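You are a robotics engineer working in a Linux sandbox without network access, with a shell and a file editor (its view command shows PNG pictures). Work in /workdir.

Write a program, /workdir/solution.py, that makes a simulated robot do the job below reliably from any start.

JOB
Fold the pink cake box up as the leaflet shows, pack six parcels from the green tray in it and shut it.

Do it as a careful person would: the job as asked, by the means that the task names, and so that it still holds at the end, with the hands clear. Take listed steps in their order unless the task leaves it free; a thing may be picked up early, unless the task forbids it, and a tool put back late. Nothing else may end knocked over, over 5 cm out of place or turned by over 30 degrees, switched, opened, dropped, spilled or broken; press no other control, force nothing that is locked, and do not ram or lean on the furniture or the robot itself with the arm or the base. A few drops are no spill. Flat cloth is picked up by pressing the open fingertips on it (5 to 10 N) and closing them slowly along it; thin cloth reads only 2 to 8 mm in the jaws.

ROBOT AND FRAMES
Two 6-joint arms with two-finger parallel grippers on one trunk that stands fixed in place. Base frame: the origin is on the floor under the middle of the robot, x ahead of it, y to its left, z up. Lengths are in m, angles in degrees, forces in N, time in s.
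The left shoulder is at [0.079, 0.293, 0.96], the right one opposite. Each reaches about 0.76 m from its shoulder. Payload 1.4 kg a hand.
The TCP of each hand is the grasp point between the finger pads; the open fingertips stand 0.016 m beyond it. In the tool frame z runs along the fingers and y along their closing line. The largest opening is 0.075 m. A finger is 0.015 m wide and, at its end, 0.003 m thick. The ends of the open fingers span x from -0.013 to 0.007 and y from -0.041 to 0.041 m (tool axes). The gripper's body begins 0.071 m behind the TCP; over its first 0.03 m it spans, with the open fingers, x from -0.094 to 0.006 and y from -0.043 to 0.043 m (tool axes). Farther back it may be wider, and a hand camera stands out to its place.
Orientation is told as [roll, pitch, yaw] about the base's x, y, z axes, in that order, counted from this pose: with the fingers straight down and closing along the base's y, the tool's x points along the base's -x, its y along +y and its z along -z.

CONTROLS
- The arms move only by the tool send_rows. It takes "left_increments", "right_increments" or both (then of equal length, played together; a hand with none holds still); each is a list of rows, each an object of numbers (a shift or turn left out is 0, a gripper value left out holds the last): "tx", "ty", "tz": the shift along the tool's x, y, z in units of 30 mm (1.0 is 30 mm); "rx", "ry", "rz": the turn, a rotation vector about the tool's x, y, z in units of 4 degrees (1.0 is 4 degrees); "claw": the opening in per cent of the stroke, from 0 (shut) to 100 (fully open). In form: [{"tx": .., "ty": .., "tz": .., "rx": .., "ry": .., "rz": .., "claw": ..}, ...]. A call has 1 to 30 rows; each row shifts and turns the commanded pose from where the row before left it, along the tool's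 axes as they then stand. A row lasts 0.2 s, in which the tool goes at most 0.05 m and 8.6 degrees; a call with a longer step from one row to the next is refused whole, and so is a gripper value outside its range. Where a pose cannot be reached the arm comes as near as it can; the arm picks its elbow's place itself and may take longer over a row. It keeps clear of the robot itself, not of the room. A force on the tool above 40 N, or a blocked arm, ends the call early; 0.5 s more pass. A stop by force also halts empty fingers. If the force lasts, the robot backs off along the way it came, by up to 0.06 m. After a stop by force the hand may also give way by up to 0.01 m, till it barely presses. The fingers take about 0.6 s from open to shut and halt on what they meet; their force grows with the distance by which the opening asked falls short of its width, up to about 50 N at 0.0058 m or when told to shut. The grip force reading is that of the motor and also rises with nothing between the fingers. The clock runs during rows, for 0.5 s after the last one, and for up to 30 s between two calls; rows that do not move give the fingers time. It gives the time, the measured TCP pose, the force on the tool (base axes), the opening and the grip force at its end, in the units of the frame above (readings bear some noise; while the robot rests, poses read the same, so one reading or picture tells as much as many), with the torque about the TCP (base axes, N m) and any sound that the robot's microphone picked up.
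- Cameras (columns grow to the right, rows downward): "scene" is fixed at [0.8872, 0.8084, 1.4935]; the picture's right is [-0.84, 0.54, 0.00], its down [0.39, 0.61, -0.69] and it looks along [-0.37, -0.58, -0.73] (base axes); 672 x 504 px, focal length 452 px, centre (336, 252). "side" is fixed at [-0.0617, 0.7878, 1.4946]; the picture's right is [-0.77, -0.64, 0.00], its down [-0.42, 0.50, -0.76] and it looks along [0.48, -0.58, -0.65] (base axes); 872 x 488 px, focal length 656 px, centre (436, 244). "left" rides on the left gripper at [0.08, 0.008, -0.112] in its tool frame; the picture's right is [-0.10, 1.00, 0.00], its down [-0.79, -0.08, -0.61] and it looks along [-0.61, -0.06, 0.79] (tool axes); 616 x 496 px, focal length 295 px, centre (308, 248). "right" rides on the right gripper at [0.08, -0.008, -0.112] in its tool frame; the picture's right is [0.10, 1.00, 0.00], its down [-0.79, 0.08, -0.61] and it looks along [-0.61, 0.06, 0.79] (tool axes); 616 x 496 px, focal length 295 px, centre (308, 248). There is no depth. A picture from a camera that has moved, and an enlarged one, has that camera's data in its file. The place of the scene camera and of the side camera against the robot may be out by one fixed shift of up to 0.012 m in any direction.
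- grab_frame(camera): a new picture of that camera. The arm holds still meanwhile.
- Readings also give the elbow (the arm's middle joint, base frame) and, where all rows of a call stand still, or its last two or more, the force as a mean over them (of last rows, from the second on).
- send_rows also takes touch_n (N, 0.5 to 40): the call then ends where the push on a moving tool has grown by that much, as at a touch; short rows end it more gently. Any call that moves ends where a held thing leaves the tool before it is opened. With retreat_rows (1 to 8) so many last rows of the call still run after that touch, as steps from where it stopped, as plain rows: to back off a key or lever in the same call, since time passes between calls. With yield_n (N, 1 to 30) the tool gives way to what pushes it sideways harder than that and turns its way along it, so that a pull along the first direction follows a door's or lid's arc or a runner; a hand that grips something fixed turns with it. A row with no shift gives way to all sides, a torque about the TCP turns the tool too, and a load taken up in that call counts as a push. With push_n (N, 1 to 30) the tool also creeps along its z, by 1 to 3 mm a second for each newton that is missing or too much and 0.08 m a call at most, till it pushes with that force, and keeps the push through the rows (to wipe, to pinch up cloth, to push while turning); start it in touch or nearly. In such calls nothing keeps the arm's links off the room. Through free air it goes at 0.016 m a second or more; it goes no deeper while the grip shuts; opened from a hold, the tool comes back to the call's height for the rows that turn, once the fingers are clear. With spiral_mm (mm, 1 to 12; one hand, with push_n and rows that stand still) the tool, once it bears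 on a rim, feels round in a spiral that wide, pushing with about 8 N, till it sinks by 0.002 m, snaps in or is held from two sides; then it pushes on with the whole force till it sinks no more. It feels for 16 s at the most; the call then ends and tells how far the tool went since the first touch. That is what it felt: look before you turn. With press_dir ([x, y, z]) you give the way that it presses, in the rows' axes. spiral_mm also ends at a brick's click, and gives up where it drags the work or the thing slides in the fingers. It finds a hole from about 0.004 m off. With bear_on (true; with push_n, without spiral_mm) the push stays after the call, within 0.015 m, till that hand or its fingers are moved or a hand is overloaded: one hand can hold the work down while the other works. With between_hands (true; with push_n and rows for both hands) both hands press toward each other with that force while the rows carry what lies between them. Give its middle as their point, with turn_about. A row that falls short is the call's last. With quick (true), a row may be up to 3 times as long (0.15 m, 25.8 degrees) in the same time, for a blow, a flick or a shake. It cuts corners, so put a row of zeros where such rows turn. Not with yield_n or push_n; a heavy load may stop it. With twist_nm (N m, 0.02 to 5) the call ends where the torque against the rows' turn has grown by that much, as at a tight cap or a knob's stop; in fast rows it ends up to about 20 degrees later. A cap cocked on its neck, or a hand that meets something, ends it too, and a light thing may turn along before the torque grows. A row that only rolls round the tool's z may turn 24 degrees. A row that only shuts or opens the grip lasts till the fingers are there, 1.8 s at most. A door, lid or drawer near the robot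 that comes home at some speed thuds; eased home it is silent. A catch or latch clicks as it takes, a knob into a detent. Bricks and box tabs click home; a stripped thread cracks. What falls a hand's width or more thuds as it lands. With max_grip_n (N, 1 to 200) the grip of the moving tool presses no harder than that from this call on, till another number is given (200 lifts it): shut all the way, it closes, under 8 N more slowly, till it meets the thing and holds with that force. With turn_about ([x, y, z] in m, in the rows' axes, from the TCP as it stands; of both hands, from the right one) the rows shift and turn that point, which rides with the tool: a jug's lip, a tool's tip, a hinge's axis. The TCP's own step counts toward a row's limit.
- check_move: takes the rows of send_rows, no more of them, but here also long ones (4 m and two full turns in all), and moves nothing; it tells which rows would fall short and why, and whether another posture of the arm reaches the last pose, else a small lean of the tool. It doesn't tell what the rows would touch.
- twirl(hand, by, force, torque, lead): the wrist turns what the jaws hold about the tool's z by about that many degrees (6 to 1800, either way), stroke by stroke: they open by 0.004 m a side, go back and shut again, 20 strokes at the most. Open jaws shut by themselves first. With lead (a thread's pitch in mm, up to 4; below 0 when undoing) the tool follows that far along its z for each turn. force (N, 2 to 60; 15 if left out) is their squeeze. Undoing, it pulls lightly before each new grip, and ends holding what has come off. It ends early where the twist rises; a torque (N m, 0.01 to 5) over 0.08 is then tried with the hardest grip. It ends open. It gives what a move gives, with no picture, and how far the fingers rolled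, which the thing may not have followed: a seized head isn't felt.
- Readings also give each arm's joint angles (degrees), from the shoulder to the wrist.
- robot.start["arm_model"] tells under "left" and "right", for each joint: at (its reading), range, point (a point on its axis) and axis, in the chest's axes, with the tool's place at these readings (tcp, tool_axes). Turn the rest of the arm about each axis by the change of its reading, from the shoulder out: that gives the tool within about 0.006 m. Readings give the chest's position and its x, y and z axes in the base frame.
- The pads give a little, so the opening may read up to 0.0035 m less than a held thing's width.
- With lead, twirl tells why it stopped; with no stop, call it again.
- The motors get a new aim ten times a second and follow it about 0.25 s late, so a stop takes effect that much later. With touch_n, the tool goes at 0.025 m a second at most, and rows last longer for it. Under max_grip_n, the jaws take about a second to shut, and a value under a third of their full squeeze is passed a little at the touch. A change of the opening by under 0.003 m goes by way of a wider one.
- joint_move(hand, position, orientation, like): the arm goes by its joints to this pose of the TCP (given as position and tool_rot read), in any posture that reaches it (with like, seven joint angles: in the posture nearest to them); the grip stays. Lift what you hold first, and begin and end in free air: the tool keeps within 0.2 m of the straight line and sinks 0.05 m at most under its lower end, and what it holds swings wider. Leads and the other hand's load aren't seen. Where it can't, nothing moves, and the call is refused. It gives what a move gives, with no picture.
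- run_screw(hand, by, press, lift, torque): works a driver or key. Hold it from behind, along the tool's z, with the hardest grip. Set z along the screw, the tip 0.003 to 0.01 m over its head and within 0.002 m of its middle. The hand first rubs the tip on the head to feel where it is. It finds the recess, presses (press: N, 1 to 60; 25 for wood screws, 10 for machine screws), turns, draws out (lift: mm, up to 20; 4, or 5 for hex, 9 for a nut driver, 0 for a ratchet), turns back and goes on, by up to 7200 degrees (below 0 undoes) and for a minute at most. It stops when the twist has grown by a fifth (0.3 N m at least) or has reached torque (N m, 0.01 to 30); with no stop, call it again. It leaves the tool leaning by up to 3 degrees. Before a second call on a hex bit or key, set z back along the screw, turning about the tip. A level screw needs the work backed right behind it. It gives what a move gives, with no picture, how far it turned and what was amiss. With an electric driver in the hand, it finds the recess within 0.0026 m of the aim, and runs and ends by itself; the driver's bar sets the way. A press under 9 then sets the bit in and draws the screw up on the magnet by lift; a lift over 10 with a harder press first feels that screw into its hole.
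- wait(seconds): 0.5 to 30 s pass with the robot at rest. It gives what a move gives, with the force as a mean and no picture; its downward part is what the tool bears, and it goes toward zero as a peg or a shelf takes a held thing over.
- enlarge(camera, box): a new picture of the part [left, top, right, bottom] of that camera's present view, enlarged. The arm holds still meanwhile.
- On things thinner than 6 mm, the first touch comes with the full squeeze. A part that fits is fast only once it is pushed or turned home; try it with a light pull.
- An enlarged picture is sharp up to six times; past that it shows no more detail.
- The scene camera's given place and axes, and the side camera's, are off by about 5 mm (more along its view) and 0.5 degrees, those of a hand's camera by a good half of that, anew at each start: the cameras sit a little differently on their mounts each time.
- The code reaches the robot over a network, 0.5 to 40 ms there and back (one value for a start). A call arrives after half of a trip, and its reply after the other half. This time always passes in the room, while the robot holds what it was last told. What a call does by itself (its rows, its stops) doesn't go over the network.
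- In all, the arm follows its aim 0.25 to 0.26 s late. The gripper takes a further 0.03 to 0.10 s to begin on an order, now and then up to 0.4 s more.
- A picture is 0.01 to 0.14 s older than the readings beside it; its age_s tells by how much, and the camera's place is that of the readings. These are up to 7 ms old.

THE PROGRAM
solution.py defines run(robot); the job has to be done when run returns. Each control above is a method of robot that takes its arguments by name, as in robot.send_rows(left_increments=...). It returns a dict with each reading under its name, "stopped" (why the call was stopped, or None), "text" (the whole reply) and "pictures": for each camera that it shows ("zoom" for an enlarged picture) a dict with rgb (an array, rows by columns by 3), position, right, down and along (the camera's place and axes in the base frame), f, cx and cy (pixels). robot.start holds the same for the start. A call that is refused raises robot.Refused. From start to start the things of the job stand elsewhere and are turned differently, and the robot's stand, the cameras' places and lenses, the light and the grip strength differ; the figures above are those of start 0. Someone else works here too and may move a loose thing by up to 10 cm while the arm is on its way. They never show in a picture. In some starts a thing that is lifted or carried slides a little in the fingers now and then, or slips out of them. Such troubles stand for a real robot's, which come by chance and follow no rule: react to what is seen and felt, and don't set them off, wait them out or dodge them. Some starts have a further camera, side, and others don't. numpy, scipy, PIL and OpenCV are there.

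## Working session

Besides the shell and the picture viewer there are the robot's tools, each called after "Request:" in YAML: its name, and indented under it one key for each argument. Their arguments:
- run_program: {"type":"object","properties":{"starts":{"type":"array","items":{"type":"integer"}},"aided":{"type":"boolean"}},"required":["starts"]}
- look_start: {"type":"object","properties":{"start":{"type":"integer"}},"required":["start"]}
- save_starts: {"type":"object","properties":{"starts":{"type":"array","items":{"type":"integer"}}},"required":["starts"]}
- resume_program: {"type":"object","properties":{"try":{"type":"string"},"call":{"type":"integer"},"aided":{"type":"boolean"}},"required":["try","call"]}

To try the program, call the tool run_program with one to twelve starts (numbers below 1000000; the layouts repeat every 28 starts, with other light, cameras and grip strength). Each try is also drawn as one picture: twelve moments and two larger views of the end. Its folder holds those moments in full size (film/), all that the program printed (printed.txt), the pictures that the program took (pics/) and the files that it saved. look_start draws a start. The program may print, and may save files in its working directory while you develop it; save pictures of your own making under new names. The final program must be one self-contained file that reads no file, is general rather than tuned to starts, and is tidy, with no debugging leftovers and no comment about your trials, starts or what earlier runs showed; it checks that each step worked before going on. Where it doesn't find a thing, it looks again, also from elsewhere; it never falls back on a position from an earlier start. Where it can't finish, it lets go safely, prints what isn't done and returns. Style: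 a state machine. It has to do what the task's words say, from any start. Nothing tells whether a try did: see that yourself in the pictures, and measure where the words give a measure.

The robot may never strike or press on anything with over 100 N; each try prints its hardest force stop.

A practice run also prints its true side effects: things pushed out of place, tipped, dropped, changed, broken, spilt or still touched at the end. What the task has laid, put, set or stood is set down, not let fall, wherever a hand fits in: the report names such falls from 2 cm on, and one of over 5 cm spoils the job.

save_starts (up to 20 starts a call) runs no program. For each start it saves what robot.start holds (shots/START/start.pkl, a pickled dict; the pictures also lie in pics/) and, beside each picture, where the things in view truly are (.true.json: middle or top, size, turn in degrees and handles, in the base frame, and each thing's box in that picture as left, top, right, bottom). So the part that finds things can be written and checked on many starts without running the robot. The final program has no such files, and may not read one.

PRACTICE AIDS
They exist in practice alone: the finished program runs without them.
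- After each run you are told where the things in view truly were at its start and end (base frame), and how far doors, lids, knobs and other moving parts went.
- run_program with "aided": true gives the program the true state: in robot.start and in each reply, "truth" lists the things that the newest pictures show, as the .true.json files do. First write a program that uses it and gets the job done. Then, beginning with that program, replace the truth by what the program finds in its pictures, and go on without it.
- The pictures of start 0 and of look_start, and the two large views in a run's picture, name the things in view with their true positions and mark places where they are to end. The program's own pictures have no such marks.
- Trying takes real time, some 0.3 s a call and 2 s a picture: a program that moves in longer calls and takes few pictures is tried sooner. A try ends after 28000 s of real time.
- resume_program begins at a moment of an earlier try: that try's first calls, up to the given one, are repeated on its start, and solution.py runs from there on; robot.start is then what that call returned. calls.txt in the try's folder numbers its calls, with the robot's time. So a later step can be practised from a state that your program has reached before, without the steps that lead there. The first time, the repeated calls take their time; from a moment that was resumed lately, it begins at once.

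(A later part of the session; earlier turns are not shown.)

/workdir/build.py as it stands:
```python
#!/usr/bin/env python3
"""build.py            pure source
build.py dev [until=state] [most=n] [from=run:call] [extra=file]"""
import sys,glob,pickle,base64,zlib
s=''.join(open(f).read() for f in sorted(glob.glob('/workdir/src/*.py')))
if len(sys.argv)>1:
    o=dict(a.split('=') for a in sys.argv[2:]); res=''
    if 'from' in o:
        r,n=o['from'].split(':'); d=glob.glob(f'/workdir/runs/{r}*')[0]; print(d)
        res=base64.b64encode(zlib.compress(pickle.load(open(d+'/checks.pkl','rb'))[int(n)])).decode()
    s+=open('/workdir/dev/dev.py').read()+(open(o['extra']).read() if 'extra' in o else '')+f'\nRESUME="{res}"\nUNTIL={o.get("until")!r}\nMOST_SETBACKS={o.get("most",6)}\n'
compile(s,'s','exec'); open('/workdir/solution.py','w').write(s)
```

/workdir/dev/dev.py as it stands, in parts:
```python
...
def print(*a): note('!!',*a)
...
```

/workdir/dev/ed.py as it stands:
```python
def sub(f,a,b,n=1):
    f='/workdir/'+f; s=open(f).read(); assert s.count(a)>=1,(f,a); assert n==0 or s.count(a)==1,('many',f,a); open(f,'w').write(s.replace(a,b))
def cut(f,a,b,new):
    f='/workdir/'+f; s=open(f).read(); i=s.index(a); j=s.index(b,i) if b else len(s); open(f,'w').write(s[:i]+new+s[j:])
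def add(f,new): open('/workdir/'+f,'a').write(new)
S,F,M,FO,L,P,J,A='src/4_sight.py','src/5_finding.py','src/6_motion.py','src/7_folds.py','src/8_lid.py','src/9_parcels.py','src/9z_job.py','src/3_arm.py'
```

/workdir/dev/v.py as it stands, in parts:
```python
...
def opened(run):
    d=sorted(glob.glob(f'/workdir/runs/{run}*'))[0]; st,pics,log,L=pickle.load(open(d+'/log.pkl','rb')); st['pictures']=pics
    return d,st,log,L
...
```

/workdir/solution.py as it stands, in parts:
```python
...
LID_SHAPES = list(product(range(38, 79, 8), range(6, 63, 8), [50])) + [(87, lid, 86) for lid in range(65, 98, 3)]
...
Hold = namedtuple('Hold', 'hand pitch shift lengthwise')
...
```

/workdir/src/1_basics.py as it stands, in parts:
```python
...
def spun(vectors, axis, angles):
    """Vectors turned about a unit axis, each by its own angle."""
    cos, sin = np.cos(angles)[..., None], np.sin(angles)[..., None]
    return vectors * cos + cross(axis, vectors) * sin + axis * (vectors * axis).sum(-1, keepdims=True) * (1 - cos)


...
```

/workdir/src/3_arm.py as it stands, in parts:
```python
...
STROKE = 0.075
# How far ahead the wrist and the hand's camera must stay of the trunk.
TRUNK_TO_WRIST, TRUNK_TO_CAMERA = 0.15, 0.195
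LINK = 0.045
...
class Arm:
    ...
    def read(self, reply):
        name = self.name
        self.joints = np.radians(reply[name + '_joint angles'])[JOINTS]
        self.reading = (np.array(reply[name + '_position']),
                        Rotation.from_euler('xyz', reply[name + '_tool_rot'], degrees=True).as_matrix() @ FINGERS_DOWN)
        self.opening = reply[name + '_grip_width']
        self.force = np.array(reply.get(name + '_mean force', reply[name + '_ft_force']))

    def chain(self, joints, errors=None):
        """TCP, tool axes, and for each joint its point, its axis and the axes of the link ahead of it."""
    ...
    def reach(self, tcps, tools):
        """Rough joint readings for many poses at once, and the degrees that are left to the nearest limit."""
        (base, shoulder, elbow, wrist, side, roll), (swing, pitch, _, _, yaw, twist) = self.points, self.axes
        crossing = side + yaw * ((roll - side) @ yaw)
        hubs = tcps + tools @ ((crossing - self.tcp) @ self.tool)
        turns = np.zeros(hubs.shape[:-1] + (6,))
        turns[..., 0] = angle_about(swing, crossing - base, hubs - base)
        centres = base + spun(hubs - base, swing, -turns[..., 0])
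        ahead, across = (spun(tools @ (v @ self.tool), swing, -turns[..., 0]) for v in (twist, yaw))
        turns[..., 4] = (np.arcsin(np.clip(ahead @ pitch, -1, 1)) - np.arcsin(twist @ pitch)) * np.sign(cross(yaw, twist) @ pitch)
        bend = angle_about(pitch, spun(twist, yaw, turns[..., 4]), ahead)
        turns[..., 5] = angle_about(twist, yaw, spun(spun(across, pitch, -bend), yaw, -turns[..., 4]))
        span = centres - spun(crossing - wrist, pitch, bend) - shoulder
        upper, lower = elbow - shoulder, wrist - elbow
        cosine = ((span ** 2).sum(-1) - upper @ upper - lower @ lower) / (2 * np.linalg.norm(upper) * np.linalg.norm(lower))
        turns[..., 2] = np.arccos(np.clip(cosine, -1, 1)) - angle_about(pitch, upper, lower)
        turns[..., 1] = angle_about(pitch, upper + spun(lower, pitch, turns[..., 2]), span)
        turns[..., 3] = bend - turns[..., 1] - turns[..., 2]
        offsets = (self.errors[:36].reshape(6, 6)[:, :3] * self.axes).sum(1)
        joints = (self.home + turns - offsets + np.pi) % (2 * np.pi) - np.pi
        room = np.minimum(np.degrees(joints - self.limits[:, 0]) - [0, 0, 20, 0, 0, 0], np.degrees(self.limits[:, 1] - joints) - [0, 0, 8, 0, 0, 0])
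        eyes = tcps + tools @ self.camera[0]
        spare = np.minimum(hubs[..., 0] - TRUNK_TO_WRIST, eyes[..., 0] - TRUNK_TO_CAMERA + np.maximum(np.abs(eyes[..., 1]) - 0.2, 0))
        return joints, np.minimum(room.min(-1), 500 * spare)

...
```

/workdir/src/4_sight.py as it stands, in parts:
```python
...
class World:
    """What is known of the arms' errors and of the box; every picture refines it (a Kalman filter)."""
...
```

```bash
cd /workdir && cat > /tmp/t7.py <<'EOF'
__name__='x'
exec(open('/workdir/dev/v.py').read())
import collections
rows=[]
for dd in [f[:-8] for f in sorted(glob.glob('/workdir/runs/07[13]*/log.pkl'))]:
    run=dd.split('/')[-1]; d,st,log,L=opened(run); w=World(st)
    oor={int(l.split()[0]) for l in open(d+'/log.txt') if 'OUT OF REACH' in l}
    best={}
    for e in log:
        if e['call']=='send_rows' and 'right_increments' in e['args']:
            j=e['aims']['right']; fn=[x[0] for x in e['where'] if x[0] not in('call','play','follow','run','line','rest','grip','begin','travel','settle')][0]
            if np.degrees(j[0])>62 or e['n'] in oor:
                pts=w.arms['right'].chain(j)[2]; key=(fn,e['n'] in oor)
                if key not in best or j[0]>best[key][0][0]: best[key]=(j,pts,e['n'])
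    for (fn,o),(j,pts,n) in best.items(): rows.append((np.degrees(j[0]),'%s %d %s %s j1 %.0f elbow %s wrist %s'%(run,n,fn,'OOR' if o else 'ok ',np.degrees(j[0]),pts[2],pts[3])))
for _,r in sorted(rows)[::-1][:48]: print(r)
print([r for _,r in sorted(rows)[::-1][48:] if 'OOR' in r])
EOF
timeout 500 python3 /tmp/t7.py
```

```text
073_start35 15 peer ok  j1 74 elbow [ 0.12 -0.09  1.13] wrist [0.19 0.15 1.07]
071_start7 16 peer ok  j1 73 elbow [ 0.13 -0.06  1.09] wrist [0.21 0.18 1.07]
073_start53 314 roll_front ok  j1 73 elbow [ 0.13 -0.07  1.1 ] wrist [0.19 0.1  0.92]
073_start35 277 roll_front ok  j1 72 elbow [ 0.13 -0.07  1.1 ] wrist [0.18 0.09 0.92]
073_start53 350 press_rim OOR j1 72 elbow [ 0.14 -0.06  1.09] wrist [0.18 0.07 0.88]
073_start53 336 press_rim ok  j1 72 elbow [ 0.13 -0.07  1.1 ] wrist [0.18 0.07 0.9 ]
073_start53 24 peer ok  j1 72 elbow [ 0.14 -0.05  1.07] wrist [0.22 0.18 1.  ]
073_start35 307 press_rim OOR j1 72 elbow [ 0.14 -0.07  1.1 ] wrist [0.18 0.06 0.89]
073_start35 296 press_rim ok  j1 72 elbow [ 0.13 -0.07  1.11] wrist [0.18 0.06 0.9 ]
073_start33 209 pin ok  j1 70 elbow [ 0.14 -0.09  1.13] wrist [0.19 0.06 0.94]
071_start1 270 pin ok  j1 70 elbow [ 0.13 -0.11  1.15] wrist [0.18 0.02 0.94]
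071_start1 273 pin OOR j1 70 elbow [ 0.14 -0.1   1.14] wrist [0.18 0.02 0.92]
073_start33 221 unpin ok  j1 70 elbow [ 0.13 -0.1   1.14] wrist [0.19 0.05 0.96]
071_start1 284 unpin OOR j1 70 elbow [ 0.13 -0.12  1.16] wrist [0.18 0.02 0.96]
071_start3 15 peer ok  j1 69 elbow [ 0.12 -0.13  1.17] wrist [0.2  0.08 1.06]
073_start35 174 pin ok  j1 69 elbow [ 0.14 -0.1   1.13] wrist [0.19 0.04 0.92]
073_start35 184 unpin ok  j1 69 elbow [ 0.13 -0.12  1.16] wrist [0.19 0.04 0.97]
073_start31 15 peer ok  j1 69 elbow [ 0.12 -0.13  1.17] wrist [0.2  0.08 1.06]
071_start7 222 pin ok  j1 68 elbow [ 0.14 -0.1   1.13] wrist [0.2  0.04 0.92]
071_start7 232 unpin ok  j1 68 elbow [ 0.13 -0.12  1.16] wrist [0.2  0.04 0.97]
073_start53 223 pin ok  j1 67 elbow [ 0.15 -0.1   1.13] wrist [0.21 0.05 0.93]
073_start38 24 peer ok  j1 67 elbow [ 0.16 -0.07  1.1 ] wrist [0.25 0.14 1.  ]
073_start53 231 unpin ok  j1 67 elbow [ 0.14 -0.12  1.16] wrist [0.21 0.05 0.98]
071_start26 238 pin ok  j1 66 elbow [ 0.14 -0.11  1.15] wrist [0.21 0.05 0.96]
073_start28 209 pin ok  j1 66 elbow [ 0.14 -0.12  1.16] wrist [0.2  0.02 0.96]
073_start43 213 pin OOR j1 66 elbow [ 0.14 -0.12  1.16] wrist [ 0.18 -0.03  0.93]
073_start43 224 unpin ok  j1 66 elbow [ 0.12 -0.16  1.19] wrist [ 0.18 -0.03  0.97]
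073_start43 209 pin ok  j1 66 elbow [ 0.13 -0.14  1.17] wrist [ 0.18 -0.03  0.95]
071_start26 251 unpin ok  j1 66 elbow [ 0.14 -0.12  1.16] wrist [0.21 0.04 0.98]
073_start49 227 pin ok  j1 66 elbow [ 0.14 -0.12  1.16] wrist [ 0.18 -0.02  0.93]
073_start28 223 unpin ok  j1 66 elbow [ 0.13 -0.14  1.17] wrist [0.2  0.02 0.98]
073_start49 237 unpin ok  j1 66 elbow [ 0.12 -0.16  1.19] wrist [ 0.18 -0.02  0.98]
073_start46 211 pin ok  j1 66 elbow [ 0.14 -0.12  1.16] wrist [ 0.18 -0.03  0.93]
073_start31 179 pin ok  j1 66 elbow [ 0.14 -0.12  1.16] wrist [ 0.19 -0.02  0.94]
073_start46 220 unpin ok  j1 66 elbow [ 0.13 -0.15  1.18] wrist [ 0.18 -0.02  0.97]
073_start31 189 unpin ok  j1 66 elbow [ 0.13 -0.15  1.18] wrist [ 0.19 -0.01  0.99]
071_start24 223 pin ok  j1 65 elbow [ 0.14 -0.12  1.16] wrist [ 0.18 -0.03  0.93]
073_start32 220 pin ok  j1 65 elbow [ 0.14 -0.12  1.16] wrist [ 0.18 -0.04  0.92]
073_start32 230 unpin ok  j1 65 elbow [ 0.13 -0.16  1.19] wrist [ 0.18 -0.04  0.97]
071_start24 233 unpin ok  j1 65 elbow [ 0.13 -0.16  1.19] wrist [ 0.18 -0.03  0.98]
073_start28 25 peer ok  j1 65 elbow [ 0.17 -0.06  1.07] wrist [0.27 0.16 1.  ]
073_start38 200 pin ok  j1 65 elbow [ 0.14 -0.12  1.15] wrist [ 0.19 -0.02  0.92]
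073_start38 210 unpin ok  j1 65 elbow [ 0.13 -0.15  1.18] wrist [ 0.19 -0.02  0.97]
073_start51 217 pin ok  j1 64 elbow [ 0.16 -0.09  1.11] wrist [0.22 0.03 0.9 ]
071_start8 342 press_rim ok  j1 64 elbow [ 0.16 -0.09  1.11] wrist [0.22 0.04 0.9 ]
073_start51 227 unpin ok  j1 64 elbow [ 0.15 -0.11  1.14] wrist [0.22 0.04 0.95]
071_start2 348 pin ok  j1 64 elbow [ 0.14 -0.14  1.17] wrist [ 0.19 -0.03  0.95]
071_start8 190 pin ok  j1 64 elbow [ 0.15 -0.11  1.14] wrist [0.21 0.   0.92]
['071_start7 472 roll_front OOR j1 61 elbow [ 0.16 -0.11  1.14] wrist [0.23 0.01 0.93]', '071_start24 533 pin OOR j1 57 elbow [ 0.21 -0.08  1.05] wrist [0.34 0.13 1.  ]', '073_start31 287 press_rim OOR j1 35 elbow [ 0.28 -0.15  1.05] wrist [ 0.47 -0.01  0.96]', '073_start46 318 press_rim OOR j1 35 elbow [ 0.28 -0.15  1.05] wrist [ 0.47 -0.02  0.96]', '073_start32 327 press_rim OOR j1 34 elbow [ 0.28 -0.15  1.06] wrist [ 0.47 -0.03  0.96]', '073_start49 335 press_rim OOR j1 34 elbow [ 0.28 -0.16  1.07] wrist [ 0.46 -0.03  0.96]']
```

```bash
cd /workdir && cat > /tmp/p6.py <<'EOF'
exec(open('/workdir/dev/ed.py').read())
sub(A,"""# How far ahead the wrist and the hand's camera must stay of the trunk.
TRUNK_TO_WRIST, TRUNK_TO_CAMERA = 0.15, 0.195""","""# How far ahead the end of the forearm, the wrist and the hand's camera must stay of the trunk.
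TRUNK_TO_FOREARM, TRUNK_TO_WRIST, TRUNK_TO_CAMERA = 0.18, 0.15, 0.195""")
sub(A,"""        eyes = tcps + tools @ self.camera[0]
        spare = np.minimum(hubs[..., 0] - TRUNK_TO_WRIST, eyes[..., 0] - TRUNK_TO_CAMERA + np.maximum(np.abs(eyes[..., 1]) - 0.2, 0))
""","""        eyes, forearms = tcps + tools @ self.camera[0], base + spun(span + shoulder - base, swing, turns[..., 0])
        spare = np.min([hubs[..., 0] - TRUNK_TO_WRIST,
                        eyes[..., 0] - TRUNK_TO_CAMERA + np.maximum(np.abs(eyes[..., 1]) - 0.2, 0),
                        forearms[..., 0] - TRUNK_TO_FOREARM + np.maximum(np.abs(forearms[..., 1]) - 0.12, 0)], 0)
""")
EOF
python3 /tmp/p6.py; grep -n "def spun" -A6 src/1_basics.py; timeout 570 python3 dev/dry.py 0 1 2 3 4 5 7 8 10 11 15 18 21 23 25 26 2>&1 | cut -c1-330
```

```text
47:def spun(vectors, axis, angles):
48-    """Vectors turned about a unit axis, each by its own angle."""
49-    cos, sin = np.cos(angles)[..., None], np.sin(angles)[..., None]
50-    return vectors * cos + cross(axis, vectors) * sin + axis * (vectors * axis).sum(-1, keepdims=True) * (1 - cos)
51-
52-
53-def angle_about(axis, start, end):
0: [500 285 -12] [387 285 -12] [400 265  -8] r12 l0 r12 l0 r12 l0 r12 l0 r12 l0 r12 l0 | done t=1037 calls 540 pics 119 cpu 22
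1: [455 170 -12] [389 205 -12] [389 205 -12] r12 l0 r12 l0 r12 l0 r12 l0 r12 l0 r12 l0 | done t=994 calls 524 pics 115 cpu 23
2: [450 175  -9] [389 205  -9] [389 205  -9] l0 r12 l0 r12 l0 r12 l0 r12 l0 r12 l0 | done t=982 calls 510 pics 113 cpu 23
3: [400 195  12] [400 195  12] [400 220  -8] r12 l0 r12 l0 r12 l0 r12 l0 r12 l0 r12 l0 | done t=1005 calls 527 pics 115 cpu 22
4: [455   0  -6] [396 209  -6] [396 209  -6] r12 l0 r12 l0 r12 l0 r12 l0 r12 l0 r12 l0 | done t=1005 calls 522 pics 115 cpu 25
5: [510 235  15] [387 236  15] [400 265  -8] r12 l0 r24 l0 r12 l0 r24 l0 r12 l0 r12 l0 | done t=1025 calls 539 pics 119 cpu 24
7: [385 295  18] [385 295  18] [400 305  -8] l0 l12 l12 r24 l0 r12 l0 r12 l0 | done t=951 calls 493 pics 111 cpu 24
8: [510 150   9] [448 206   9] [458 243 -15] r24 l0 r24 l0 r24 l0 r24 l0 r24 l0 r24 l0 | done t=1022 calls 532 pics 117 cpu 23
10: [440 250   6] [388 251   6] [400 225  -8] r12 l0 r12 l0 r12 l0 r12 l0 r24 l0 r12 l0 | done t=1006 calls 533 pics 117 cpu 25
11: [465 165   9] [389 205   9] [400 220  -8] r12 l0 r12 l0 r12 l0 r12 l0 r12 l0 r12 l0 | done t=1002 calls 532 pics 117 cpu 25
15: [490 205   3] [388 207   3] [400 220  -8] r12 l0 r12 l0 r12 l0 r12 l0 r12 l0 r12 l0 | done t=1008 calls 532 pics 117 cpu 26
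18: [430 110   3] [395 207   3] [400 220  -8] r12 l0 r12 l0 r12 l0 r12 l0 r12 l0 r12 l0 | done t=1011 calls 532 pics 117 cpu 26
21: [450 205 -30] [388 207 -30] [400 220  -8] r12 l0 r12 l0 r24 l0 r12 l0 r12 l0 r12 l0 | done t=1013 calls 533 pics 117 cpu 25
23: [550 255  36] [440 256  36] [453 246 -14] r24 l0 r24 l0 r46sL l0 r24 l0 r24 l0 r46L l0 | done t=1028 calls 534 pics 117 cpu 23
25: [385 290   9] [385 290   9] [400 305  -8] l0 l-12 l12 l-12 l0 r12 l0 | done t=905 calls 463 pics 107 cpu 23
26: [515 310 -27] [390 300 -27] [403 281  -8] l12 r24 l0 r12 l0 r12 l0 r12 l0 r12 l0 | done t=1014 calls 529 pics 117 cpu 25
```

```bash
cd /workdir && cp -r src bak/src_074
./build.py dev most=4
```

```text
(no output)
```

Request:
run_program:
  starts: [56,57,58,62,63,64,65,67,68,77,79,82]
  aided: true

```text
start 56: the program ran to its end; ended at 1512 s after 893 calls; force stops 1, the hardest at 43 N; side effects: none; picture: runs/074_start56/film.png
truly, at the start (base frame, m): pink cake box middle [0.498, 0.286, 0.721], turned -14.0 degrees; parcel middle [0.421, -0.111, 0.733], turned -44.0 degrees; pink cake box inside top [0.498, 0.288, 0.723], turned -14.0 degrees; parcel middle [0.491, -0.174, 0.733], turned -37.0 degrees; parcel middle [0.44, -0.232, 0.733], turned -46.0 degrees; parcel middle [0.543, -0.115, 0.733], turned -45.0 degrees; parcel middle [0.473, -0.053, 0.733], turned -40.0 degrees; parcel middle [0.369, -0.17, 0.733], turned -39.0 degrees; green tray middle [0.456, -0.143, 0.726], turned -42.0 degrees; pink cake box left front ear middle [0.355, 0.205, 0.721], turned to -0.0 degrees (shut 90.0, open 0.0); pink cake box inner wall middle [0.458, 0.124, 0.721], turned to -0.0 degrees (shut 90.0, open 0.0); pink cake box wall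 top middle [0.464, 0.151, 0.721], turned to -0.0 degrees (shut 90.0, open 0.0); pink cake box front wall middle [0.471, 0.178, 0.721], turned to -0.0 degrees (shut 90.0, open 0.0); pink cake box left side middle [0.382, 0.315, 0.721], turned to 0.0 degrees (shut 90.0, open 0.0); pink cake box right front ear middle [0.586, 0.148, 0.721], turned to -0.0 degrees (shut 90.0, open 0.0); pink cake box left back ear middle [0.409, 0.422, 0.721], turned to 0.0 degrees (shut 90.0, open 0.0)
truly, at the end (base frame, m): pink cake box middle [0.432, 0.213, 0.721], turned -10.0 degrees; parcel middle [0.491, 0.242, 0.732], turned 80.0 degrees; pink cake box inside top [0.432, 0.215, 0.723], turned -10.0 degrees; parcel middle [0.389, 0.262, 0.732], turned 80.0 degrees; parcel middle [0.438, 0.252, 0.732], turned 80.0 degrees; parcel middle [0.477, 0.173, 0.732], turned -100.0 degrees; parcel middle [0.377, 0.193, 0.732], turned -100.0 degrees; parcel middle [0.427, 0.183, 0.732], turned -100.0 degrees; pink cake box left back ear middle [0.38, 0.307, 0.746], turned to 89.4 degrees (shut 90.0, open 0.0); pink cake box left lid wing middle [0.346, 0.233, 0.748], turned to 93.9 degrees (shut 90.0, open 0.0); pink cake box left side middle [0.339, 0.229, 0.746], turned to 89.6 degrees (shut 90.0, open 0.0); pink cake box back wall middle [0.447, 0.299, 0.746], turned to 87.6 degrees (shut 90.0, open 0.0); pink cake box lid middle [0.433, 0.22, 0.767], turned to 94.6 degrees (shut 90.0, open 0.0); pink cake box right back ear middle [0.513, 0.283, 0.746], turned to 89.5 degrees (shut 90.0, open 0.0); pink cake box left front ear middle [0.353, 0.142, 0.746], turned to 89.6 degrees (shut 90.0, open 0.0); pink cake box wall top middle [0.418, 0.131, 0.771], turned to 89.8 degrees (shut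 90.0, open 0.0)
truly, parts that move: pink cake box left front ear turns from 90 (shut) to 0 (open) degrees: -0 at the start, -17.7 to 155.9 on the way, 89.6 at the end; pink cake box inner wall turns from 90 (shut) to 0 (open) degrees: -0 at the start, -0 to 108.5 on the way, 89.3 at the end; pink cake box wall top turns from 90 (shut) to 0 (open) degrees: -0 at the start, -0.3 to 98.5 on the way, 89.8 at the end; pink cake box front wall turns from 90 (shut) to 0 (open) degrees: -0 at the start, -0.2 to 90.6 on the way, 89.4 at the end; pink cake box left side turns from 90 (shut) to 0 (open) degrees: 0 at the start, 0 to 144.1 on the way, 89.6 at the end; pink cake box right front ear turns from 90 (shut) to 0 (open) degrees: -0 at the start, -28.7 to 156.2 on the way, 89.6 at the end; pink cake box left back ear turns from 90 (shut) to 0 (open) degrees: 0 at the start, -18 to 155.5 on the way, 89.4 at the end; pink cake box back wall turns from 90 (shut) to 0 (open) degrees: -0 at the start, -0.7 to 90.6 on the way, 87.6 at the end
893 END done t=1512 {'far_side': 1, 'shut': 1}

start 57: the program ran to its end; ended at 1310 s after 758 calls; force stops 0; side effects: none; picture: runs/074_start57/film.png
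truly, at the start (base frame, m): pink cake box middle [0.459, 0.176, 0.721], turned -11.0 degrees; parcel middle [0.403, -0.224, 0.733], turned -142.0 degrees; pink cake box inside top [0.46, 0.177, 0.723], turned -11.0 degrees; parcel middle [0.36, -0.158, 0.733], turned -151.0 degrees; parcel middle [0.524, -0.238, 0.733], turned -145.0 degrees; parcel middle [0.439, -0.107, 0.733], turned -144.0 degrees; parcel middle [0.445, -0.289, 0.733], turned -150.0 degrees; parcel middle [0.481, -0.172, 0.733], turned -149.0 degrees; pink cake box left front ear middle [0.321, 0.089, 0.721], turned to -0.0 degrees (shut 90.0, open 0.0); pink cake box front wall middle [0.437, 0.066, 0.721], turned to -0.0 degrees (shut 90.0, open 0.0); pink cake box wall top middle [0.432, 0.039, 0.721], turned to -0.0 degrees (shut 90.0, open 0.0); green tray middle [0.442, -0.198, 0.726], turned -147.0 degrees; pink cake box left side middle [0.343, 0.199, 0.721], turned to 0.0 degrees (shut 90.0, open 0.0); pink cake box inner wall middle [0.427, 0.012, 0.721], turned to -0.0 degrees (shut 90.0, open 0.0); pink cake box left back ear middle [0.365, 0.308, 0.721], turned to 0.0 degrees (shut 90.0, open 0.0); pink cake box right front ear middle [0.554, 0.042, 0.721], turned to -0.0 degrees (shut 90.0, open 0.0)
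truly, at the end (base frame, m): pink cake box middle [0.396, 0.219, 0.721], turned -8.0 degrees; parcel middle [0.453, 0.251, 0.732], turned -99.0 degrees; pink cake box inside top [0.396, 0.22, 0.723], turned -8.0 degrees; parcel middle [0.35, 0.269, 0.732], turned -98.0 degrees; parcel middle [0.403, 0.26, 0.732], turned -99.0 degrees; parcel middle [0.444, 0.182, 0.732], turned 81.0 degrees; parcel middle [0.343, 0.198, 0.732], turned 82.0 degrees; parcel middle [0.392, 0.192, 0.732], turned 82.0 degrees; pink cake box left back ear middle [0.342, 0.311, 0.746], turned to 89.4 degrees (shut 90.0, open 0.0); pink cake box back wall middle [0.409, 0.305, 0.746], turned to 87.6 degrees (shut 90.0, open 0.0); pink cake box left lid wing middle [0.309, 0.236, 0.749], turned to 95.8 degrees (shut 90.0, open 0.0); pink cake box left side middle [0.302, 0.233, 0.746], turned to 89.6 degrees (shut 90.0, open 0.0); pink cake box lid middle [0.397, 0.226, 0.768], turned to 94.2 degrees (shut 90.0, open 0.0); pink cake box right back ear middle [0.475, 0.291, 0.746], turned to 89.6 degrees (shut 90.0, open 0.0); pink cake box left front ear middle [0.319, 0.146, 0.746], turned to 89.6 degrees (shut 90.0, open 0.0); green tray middle [0.442, -0.198, 0.726], turned -147.0 degrees
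truly, parts that move: pink cake box left front ear turns from 90 (shut) to 0 (open) degrees: -0 at the start, -25.2 to 155.9 on the way, 89.6 at the end; pink cake box front wall turns from 90 (shut) to 0 (open) degrees: -0 at the start, -1.2 to 90.5 on the way, 89.5 at the end; pink cake box wall top turns from 90 (shut) to 0 (open) degrees: -0 at the start, -0.3 to 97.6 on the way, 80.2 at the end; pink cake box left side turns from 90 (shut) to 0 (open) degrees: 0 at the start, 0 to 147 on the way, 89.6 at the end; pink cake box inner wall turns from 90 (shut) to 0 (open) degrees: -0 at the start, -0 to 110.7 on the way, 98.9 at the end; pink cake box left back ear turns from 90 (shut) to 0 (open) degrees: 0 at the start, -25.5 to 155.6 on the way, 89.4 at the end; pink cake box right front ear turns from 90 (shut) to 0 (open) degrees: -0 at the start, -30.2 to 156.4 on the way, 89.6 at the end; pink cake box back wall turns from 90 (shut) to 0 (open) degrees: -0 at the start, -0.4 to 90.5 on the way, 87.6 at the end
758 END done t=1310 {'take': 1}

start 58: the program ran to its end; ended at 1343 s after 799 calls; force stops 0; side effects: none; picture: runs/074_start58/film.png
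truly, at the start (base frame, m): pink cake box middle [0.454, 0.184, 0.721], turned -11.0 degrees; parcel middle [0.332, -0.168, 0.733], turned -112.0 degrees; pink cake box inside top [0.454, 0.185, 0.723], turned -11.0 degrees; parcel middle [0.435, -0.103, 0.733], turned -110.0 degrees; parcel middle [0.406, -0.193, 0.733], turned -103.0 degrees; parcel middle [0.479, -0.217, 0.733], turned -111.0 degrees; parcel middle [0.509, -0.128, 0.733], turned -106.0 degrees; parcel middle [0.361, -0.079, 0.733], turned -105.0 degrees; pink cake box left front ear middle [0.315, 0.096, 0.721], turned to -0.0 degrees (shut 90.0, open 0.0); pink cake box left side middle [0.337, 0.207, 0.721], turned to 0.0 degrees (shut 90.0, open 0.0); pink cake box front wall middle [0.432, 0.074, 0.721], turned to -0.0 degrees (shut 90.0, open 0.0); pink cake box wall top middle [0.427, 0.047, 0.721], turned to -0.0 degrees (shut 90.0, open 0.0); pink cake box inner wall middle [0.422, 0.02, 0.721], turned to -0.0 degrees (shut 90.0, open 0.0); pink cake box left back ear middle [0.358, 0.315, 0.721], turned to 0.0 degrees (shut 90.0, open 0.0); green tray middle [0.42, -0.148, 0.726], turned -108.0 degrees; pink cake box back wall middle [0.475, 0.293, 0.721], turned to -0.0 degrees (shut 90.0, open 0.0)
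truly, at the end (base frame, m): pink cake box middle [0.404, 0.214, 0.721], turned -9.0 degrees; parcel middle [0.462, 0.243, 0.732], turned -98.0 degrees; pink cake box inside top [0.405, 0.216, 0.723], turned -9.0 degrees; parcel middle [0.358, 0.262, 0.732], turned -99.0 degrees; parcel middle [0.411, 0.255, 0.732], turned -98.0 degrees; parcel middle [0.35, 0.195, 0.732], turned 82.0 degrees; parcel middle [0.401, 0.19, 0.732], turned 82.0 degrees; pink cake box left back ear middle [0.351, 0.307, 0.746], turned to 89.4 degrees (shut 90.0, open 0.0); pink cake box back wall middle [0.418, 0.301, 0.746], turned to 87.6 degrees (shut 90.0, open 0.0); pink cake box left lid wing middle [0.316, 0.232, 0.748], turned to 91.3 degrees (shut 90.0, open 0.0); pink cake box left side middle [0.311, 0.229, 0.746], turned to 89.7 degrees (shut 90.0, open 0.0); pink cake box lid middle [0.405, 0.221, 0.767], turned to 94.7 degrees (shut 90.0, open 0.0); pink cake box right back ear middle [0.483, 0.286, 0.746], turned to 89.5 degrees (shut 90.0, open 0.0); pink cake box left front ear middle [0.327, 0.142, 0.746], turned to 89.6 degrees (shut 90.0, open 0.0); pink cake box wall top middle [0.392, 0.132, 0.771], turned to 82.8 degrees (shut 90.0, open 0.0); pink cake box right lid wing middle [0.493, 0.205, 0.748], turned to 93.4 degrees (shut 90.0, open 0.0)
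truly, parts that move: pink cake box left front ear turns from 90 (shut) to 0 (open) degrees: -0 at the start, -25.8 to 155.8 on the way, 89.6 at the end; pink cake box left side turns from 90 (shut) to 0 (open) degrees: 0 at the start, 0 to 147.2 on the way, 89.7 at the end; pink cake box front wall turns from 90 (shut) to 0 (open) degrees: -0 at the start, -3.2 to 90.6 on the way, 89.5 at the end; pink cake box wall top turns from 90 (shut) to 0 (open) degrees: -0 at the start, -0.3 to 98.5 on the way, 82.8 at the end; pink cake box inner wall turns from 90 (shut) to 0 (open) degrees: -0 at the start, -0 to 108.9 on the way, 96.3 at the end; pink cake box left back ear turns from 90 (shut) to 0 (open) degrees: 0 at the start, -26.2 to 155.2 on the way, 89.4 at the end; pink cake box back wall turns from 90 (shut) to 0 (open) degrees: -0 at the start, -0.4 to 90.5 on the way, 87.6 at the end; pink cake box right side turns from 90 (shut) to 0 (open) degrees: 0 at the start, 0 to 151.8 on the way, 89.4 at the end
799 END done t=1343 {}

start 62: the program ran to its end; ended at 1415 s after 841 calls; force stops 0; side effects: none; picture: runs/074_start62/film.png
truly, at the start (base frame, m): pink cake box middle [0.482, 0.17, 0.721], turned -11.0 degrees; parcel middle [0.381, -0.371, 0.733], turned -24.0 degrees; pink cake box inside top [0.483, 0.172, 0.723], turned -11.0 degrees; parcel middle [0.434, -0.224, 0.733], turned -23.0 degrees; parcel middle [0.407, -0.298, 0.733], turned -15.0 degrees; parcel middle [0.345, -0.193, 0.733], turned -18.0 degrees; parcel middle [0.292, -0.34, 0.733], turned -17.0 degrees; parcel middle [0.319, -0.266, 0.733], turned -22.0 degrees; green tray middle [0.363, -0.282, 0.726], turned -20.0 degrees; pink cake box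 left front ear middle [0.344, 0.083, 0.721], turned to -0.0 degrees (shut 90.0, open 0.0); pink cake box inner wall middle [0.45, 0.007, 0.721], turned to -0.0 degrees (shut 90.0, open 0.0); pink cake box wall top middle [0.455, 0.034, 0.721], turned to -0.0 degrees (shut 90.0, open 0.0); pink cake box left side middle [0.365, 0.193, 0.721], turned to 0.0 degrees (shut 90.0, open 0.0); pink cake box front wall middle [0.461, 0.061, 0.721], turned to -0.0 degrees (shut 90.0, open 0.0); pink cake box left back ear middle [0.387, 0.302, 0.721], turned to 0.0 degrees (shut 90.0, open 0.0); pink cake box right front ear middle [0.577, 0.037, 0.721], turned to -0.0 degrees (shut 90.0, open 0.0)
truly, at the end (base frame, m): pink cake box middle [0.407, 0.228, 0.721], turned -9.0 degrees; parcel middle [0.466, 0.261, 0.732], turned 81.0 degrees; pink cake box inside top [0.407, 0.23, 0.723], turned -9.0 degrees; parcel middle [0.362, 0.279, 0.732], turned 81.0 degrees; parcel middle [0.415, 0.269, 0.732], turned 81.0 degrees; parcel middle [0.454, 0.19, 0.732], turned -99.0 degrees; parcel middle [0.351, 0.208, 0.732], turned -100.0 degrees; parcel middle [0.403, 0.198, 0.732], turned -99.0 degrees; pink cake box lid middle [0.408, 0.235, 0.767], turned to 94.5 degrees (shut 90.0, open 0.0); pink cake box wall top middle [0.394, 0.146, 0.771], turned to 84.8 degrees (shut 90.0, open 0.0); pink cake box back wall middle [0.42, 0.315, 0.746], turned to 87.8 degrees (shut 90.0, open 0.0); pink cake box left lid wing middle [0.319, 0.246, 0.748], turned to 92.5 degrees (shut 90.0, open 0.0); pink cake box right lid wing middle [0.496, 0.219, 0.748], turned to 90.5 degrees (shut 90.0, open 0.0); pink cake box left back ear middle [0.353, 0.321, 0.746], turned to 89.4 degrees (shut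 90.0, open 0.0); pink cake box right back ear middle [0.486, 0.3, 0.746], turned to 89.4 degrees (shut 90.0, open 0.0); pink cake box left side middle [0.313, 0.243, 0.746], turned to 89.7 degrees (shut 90.0, open 0.0)
truly, parts that move: pink cake box left front ear turns from 90 (shut) to 0 (open) degrees: -0 at the start, -25.1 to 155.9 on the way, 89.6 at the end; pink cake box inner wall turns from 90 (shut) to 0 (open) degrees: -0 at the start, -0 to 109.2 on the way, 94.4 at the end; pink cake box wall top turns from 90 (shut) to 0 (open) degrees: -0 at the start, -0.3 to 98.6 on the way, 84.8 at the end; pink cake box left side turns from 90 (shut) to 0 (open) degrees: 0 at the start, 0 to 147 on the way, 89.7 at the end; pink cake box front wall turns from 90 (shut) to 0 (open) degrees: -0 at the start, -0.9 to 90.7 on the way, 89.4 at the end; pink cake box left back ear turns from 90 (shut) to 0 (open) degrees: 0 at the start, -25.5 to 155.9 on the way, 89.4 at the end; pink cake box right front ear turns from 90 (shut) to 0 (open) degrees: -0 at the start, -28.3 to 156.3 on the way, 89.6 at the end; pink cake box back wall turns from 90 (shut) to 0 (open) degrees: -0 at the start, -0.6 to 90.5 on the way, 87.8 at the end
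841 END recover t=1414 {'lid_flaps': 1, 'take': 1, 'shut': 2}

start 63: the program ran to its end; ended at 1346 s after 777 calls; force stops 3, the hardest at 42 N; side effects: cake box front is still touched; picture: runs/074_start63/film.png
truly, at the start (base frame, m): pink cake box middle [0.383, 0.287, 0.721], turned 20.0 degrees; parcel middle [0.362, -0.089, 0.733], turned 84.0 degrees; pink cake box inside top [0.382, 0.288, 0.723], turned 20.0 degrees; parcel middle [0.517, -0.112, 0.733], turned 85.0 degrees; parcel middle [0.453, -0.007, 0.733], turned 87.0 degrees; parcel middle [0.376, 0.004, 0.733], turned 79.0 degrees; parcel middle [0.53, -0.019, 0.733], turned 78.0 degrees; parcel middle [0.439, -0.1, 0.733], turned 80.0 degrees; green tray middle [0.446, -0.054, 0.726], turned 82.0 degrees; pink cake box left front ear middle [0.309, 0.14, 0.721], turned to -0.0 degrees (shut 90.0, open 0.0); pink cake box left side middle [0.271, 0.246, 0.721], turned to 0.0 degrees (shut 90.0, open 0.0); pink cake box front wall middle [0.421, 0.182, 0.721], turned to -0.0 degrees (shut 90.0, open 0.0); pink cake box wall top middle [0.43, 0.156, 0.721], turned to -0.0 degrees (shut 90.0, open 0.0); pink cake box inner wall middle [0.44, 0.13, 0.721], turned to -0.0 degrees (shut 90.0, open 0.0); pink cake box left back ear middle [0.233, 0.35, 0.721], turned to 0.0 degrees (shut 90.0, open 0.0); pink cake box right front ear middle [0.533, 0.221, 0.721], turned to -0.0 degrees (shut 90.0, open 0.0)
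truly, at the end (base frame, m): pink cake box middle [0.423, 0.207, 0.721], turned -19.0 degrees; parcel middle [0.486, 0.224, 0.732], turned 74.0 degrees; pink cake box inside top [0.423, 0.209, 0.723], turned -19.0 degrees; parcel middle [0.383, 0.256, 0.732], turned 70.0 degrees; parcel middle [0.437, 0.246, 0.732], turned 72.0 degrees; parcel middle [0.46, 0.16, 0.732], turned -109.0 degrees; parcel middle [0.361, 0.192, 0.732], turned -109.0 degrees; parcel middle [0.41, 0.172, 0.732], turned -109.0 degrees; pink cake box front wall middle [0.395, 0.125, 0.746], turned to 89.4 degrees (shut 90.0, open 0.0); pink cake box wall top middle [0.396, 0.128, 0.771], turned to 85.7 degrees (shut 90.0, open 0.0); pink cake box inner wall middle [0.397, 0.132, 0.747], turned to 93.5 degrees (shut 90.0, open 0.0); pink cake box left front ear middle [0.334, 0.15, 0.746], turned to 89.6 degrees (shut 90.0, open 0.0); pink cake box lid flap middle [0.441, 0.26, 0.931], turned to 27.1 degrees (shut 90.0, open 0.0); pink cake box right front ear middle [0.457, 0.107, 0.746], turned to 89.6 degrees (shut 90.0, open 0.0); pink cake box left side middle [0.334, 0.238, 0.746], turned to 90.6 degrees (shut 90.0, open 0.0); pink cake box right side middle [0.512, 0.177, 0.746], turned to 90.9 degrees (shut 90.0, open 0.0)
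truly, parts that move: pink cake box left front ear turns from 90 (shut) to 0 (open) degrees: -0 at the start, -27.8 to 155.6 on the way, 89.6 at the end; pink cake box left side turns from 90 (shut) to 0 (open) degrees: 0 at the start, 0 to 148.3 on the way, 90.6 at the end; pink cake box front wall turns from 90 (shut) to 0 (open) degrees: -0 at the start, -0.9 to 90.5 on the way, 89.4 at the end; pink cake box wall top turns from 90 (shut) to 0 (open) degrees: -0 at the start, -0.3 to 98.4 on the way, 85.7 at the end; pink cake box inner wall turns from 90 (shut) to 0 (open) degrees: -0 at the start, -1.5 to 109.5 on the way, 93.5 at the end; pink cake box left back ear turns from 90 (shut) to 0 (open) degrees: 0 at the start, -28.1 to 155.8 on the way, 88.9 at the end; pink cake box right front ear turns from 90 (shut) to 0 (open) degrees: -0 at the start, -30.4 to 156.1 on the way, 89.6 at the end; pink cake box back wall turns from 90 (shut) to 0 (open) degrees: -0 at the start, -0.3 to 90.6 on the way, 64.3 at the end
777 END recover t=1346 {'shut': 4}

start 64: the program ran to its end; ended at 1026 s after 601 calls; force stops 1, the hardest at 40 N; side effects: none; picture: runs/074_start64/film.png
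truly, at the start (base frame, m): pink cake box middle [0.491, 0.158, 0.721], turned 8.0 degrees; parcel middle [0.644, -0.219, 0.733], turned 70.0 degrees; pink cake box inside top [0.491, 0.16, 0.723], turned 8.0 degrees; parcel middle [0.494, -0.176, 0.733], turned 71.0 degrees; parcel middle [0.569, -0.198, 0.733], turned 79.0 degrees; parcel middle [0.543, -0.288, 0.733], turned 72.0 degrees; parcel middle [0.468, -0.267, 0.733], turned 76.0 degrees; parcel middle [0.618, -0.309, 0.733], turned 77.0 degrees; pink cake box left side middle [0.373, 0.141, 0.721], turned to 0.0 degrees (shut 90.0, open 0.0); pink cake box left front ear middle [0.389, 0.03, 0.721], turned to -0.0 degrees (shut 90.0, open 0.0); green tray middle [0.556, -0.243, 0.726], turned 74.0 degrees; pink cake box left back ear middle [0.358, 0.251, 0.721], turned to 0.0 degrees (shut 90.0, open 0.0); pink cake box front wall middle [0.507, 0.048, 0.721], turned to -0.0 degrees (shut 90.0, open 0.0); pink cake box wall top middle [0.511, 0.02, 0.721], turned to -0.0 degrees (shut 90.0, open 0.0); pink cake box inner wall middle [0.514, -0.007, 0.721], turned to -0.0 degrees (shut 90.0, open 0.0); pink cake box back wall middle [0.476, 0.268, 0.721], turned to -0.0 degrees (shut 90.0, open 0.0)
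truly, at the end (base frame, m): pink cake box middle [0.45, 0.249, 0.721], turned -23.0 degrees; parcel middle [0.516, 0.266, 0.732], turned 67.0 degrees; pink cake box inside top [0.451, 0.251, 0.723], turned -23.0 degrees; parcel middle [0.415, 0.048, 0.729], turned 52.0 degrees; parcel middle [0.618, -0.309, 0.733], turned 77.0 degrees; parcel middle [0.543, -0.288, 0.733], turned 72.0 degrees; parcel middle [0.468, -0.267, 0.733], turned 76.0 degrees; parcel middle [0.644, -0.219, 0.733], turned 70.0 degrees; pink cake box front wall middle [0.417, 0.169, 0.746], turned to 89.4 degrees (shut 90.0, open 0.0); pink cake box inner wall middle [0.42, 0.176, 0.747], turned to 95.2 degrees (shut 90.0, open 0.0); pink cake box wall top middle [0.418, 0.172, 0.771], turned to 83.9 degrees (shut 90.0, open 0.0); pink cake box right front ear middle [0.479, 0.147, 0.747], turned to 89.6 degrees (shut 90.0, open 0.0); pink cake box left front ear middle [0.358, 0.197, 0.746], turned to 89.6 degrees (shut 90.0, open 0.0); pink cake box right side middle [0.538, 0.213, 0.746], turned to 88.9 degrees (shut 90.0, open 0.0); pink cake box left side middle [0.363, 0.285, 0.746], turned to 89.9 degrees (shut 90.0, open 0.0); pink cake box left back ear middle [0.42, 0.352, 0.746], turned to 89.1 degrees (shut 90.0, open 0.0)
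truly, parts that move: pink cake box left side turns from 90 (shut) to 0 (open) degrees: 0 at the start, 0 to 141.2 on the way, 89.9 at the end; pink cake box left front ear turns from 90 (shut) to 0 (open) degrees: -0 at the start, -10.7 to 156.3 on the way, 89.6 at the end; pink cake box left back ear turns from 90 (shut) to 0 (open) degrees: 0 at the start, -11 to 155.7 on the way, 89.1 at the end; pink cake box front wall turns from 90 (shut) to 0 (open) degrees: -0 at the start, -1.9 to 90.7 on the way, 89.4 at the end; pink cake box wall top turns from 90 (shut) to 0 (open) degrees: -0 at the start, -0.3 to 98.6 on the way, 83.9 at the end; pink cake box inner wall turns from 90 (shut) to 0 (open) degrees: -0 at the start, -0.2 to 109.4 on the way, 95.2 at the end; pink cake box back wall turns from 90 (shut) to 0 (open) degrees: -0 at the start, -0.5 to 36.5 on the way, 36.5 at the end; pink cake box left lid wing turns from 90 (shut) to 0 (open) degrees: 0 at the start, 0 to 126.9 on the way, 67.7 at the end
601 END recover t=1026 {'lid_flaps': 3, 'take': 1}

start 65: the program ran to its end; ended at 1393 s after 827 calls; force stops 1, the hardest at 40 N; side effects: none; picture: runs/074_start65/film.png
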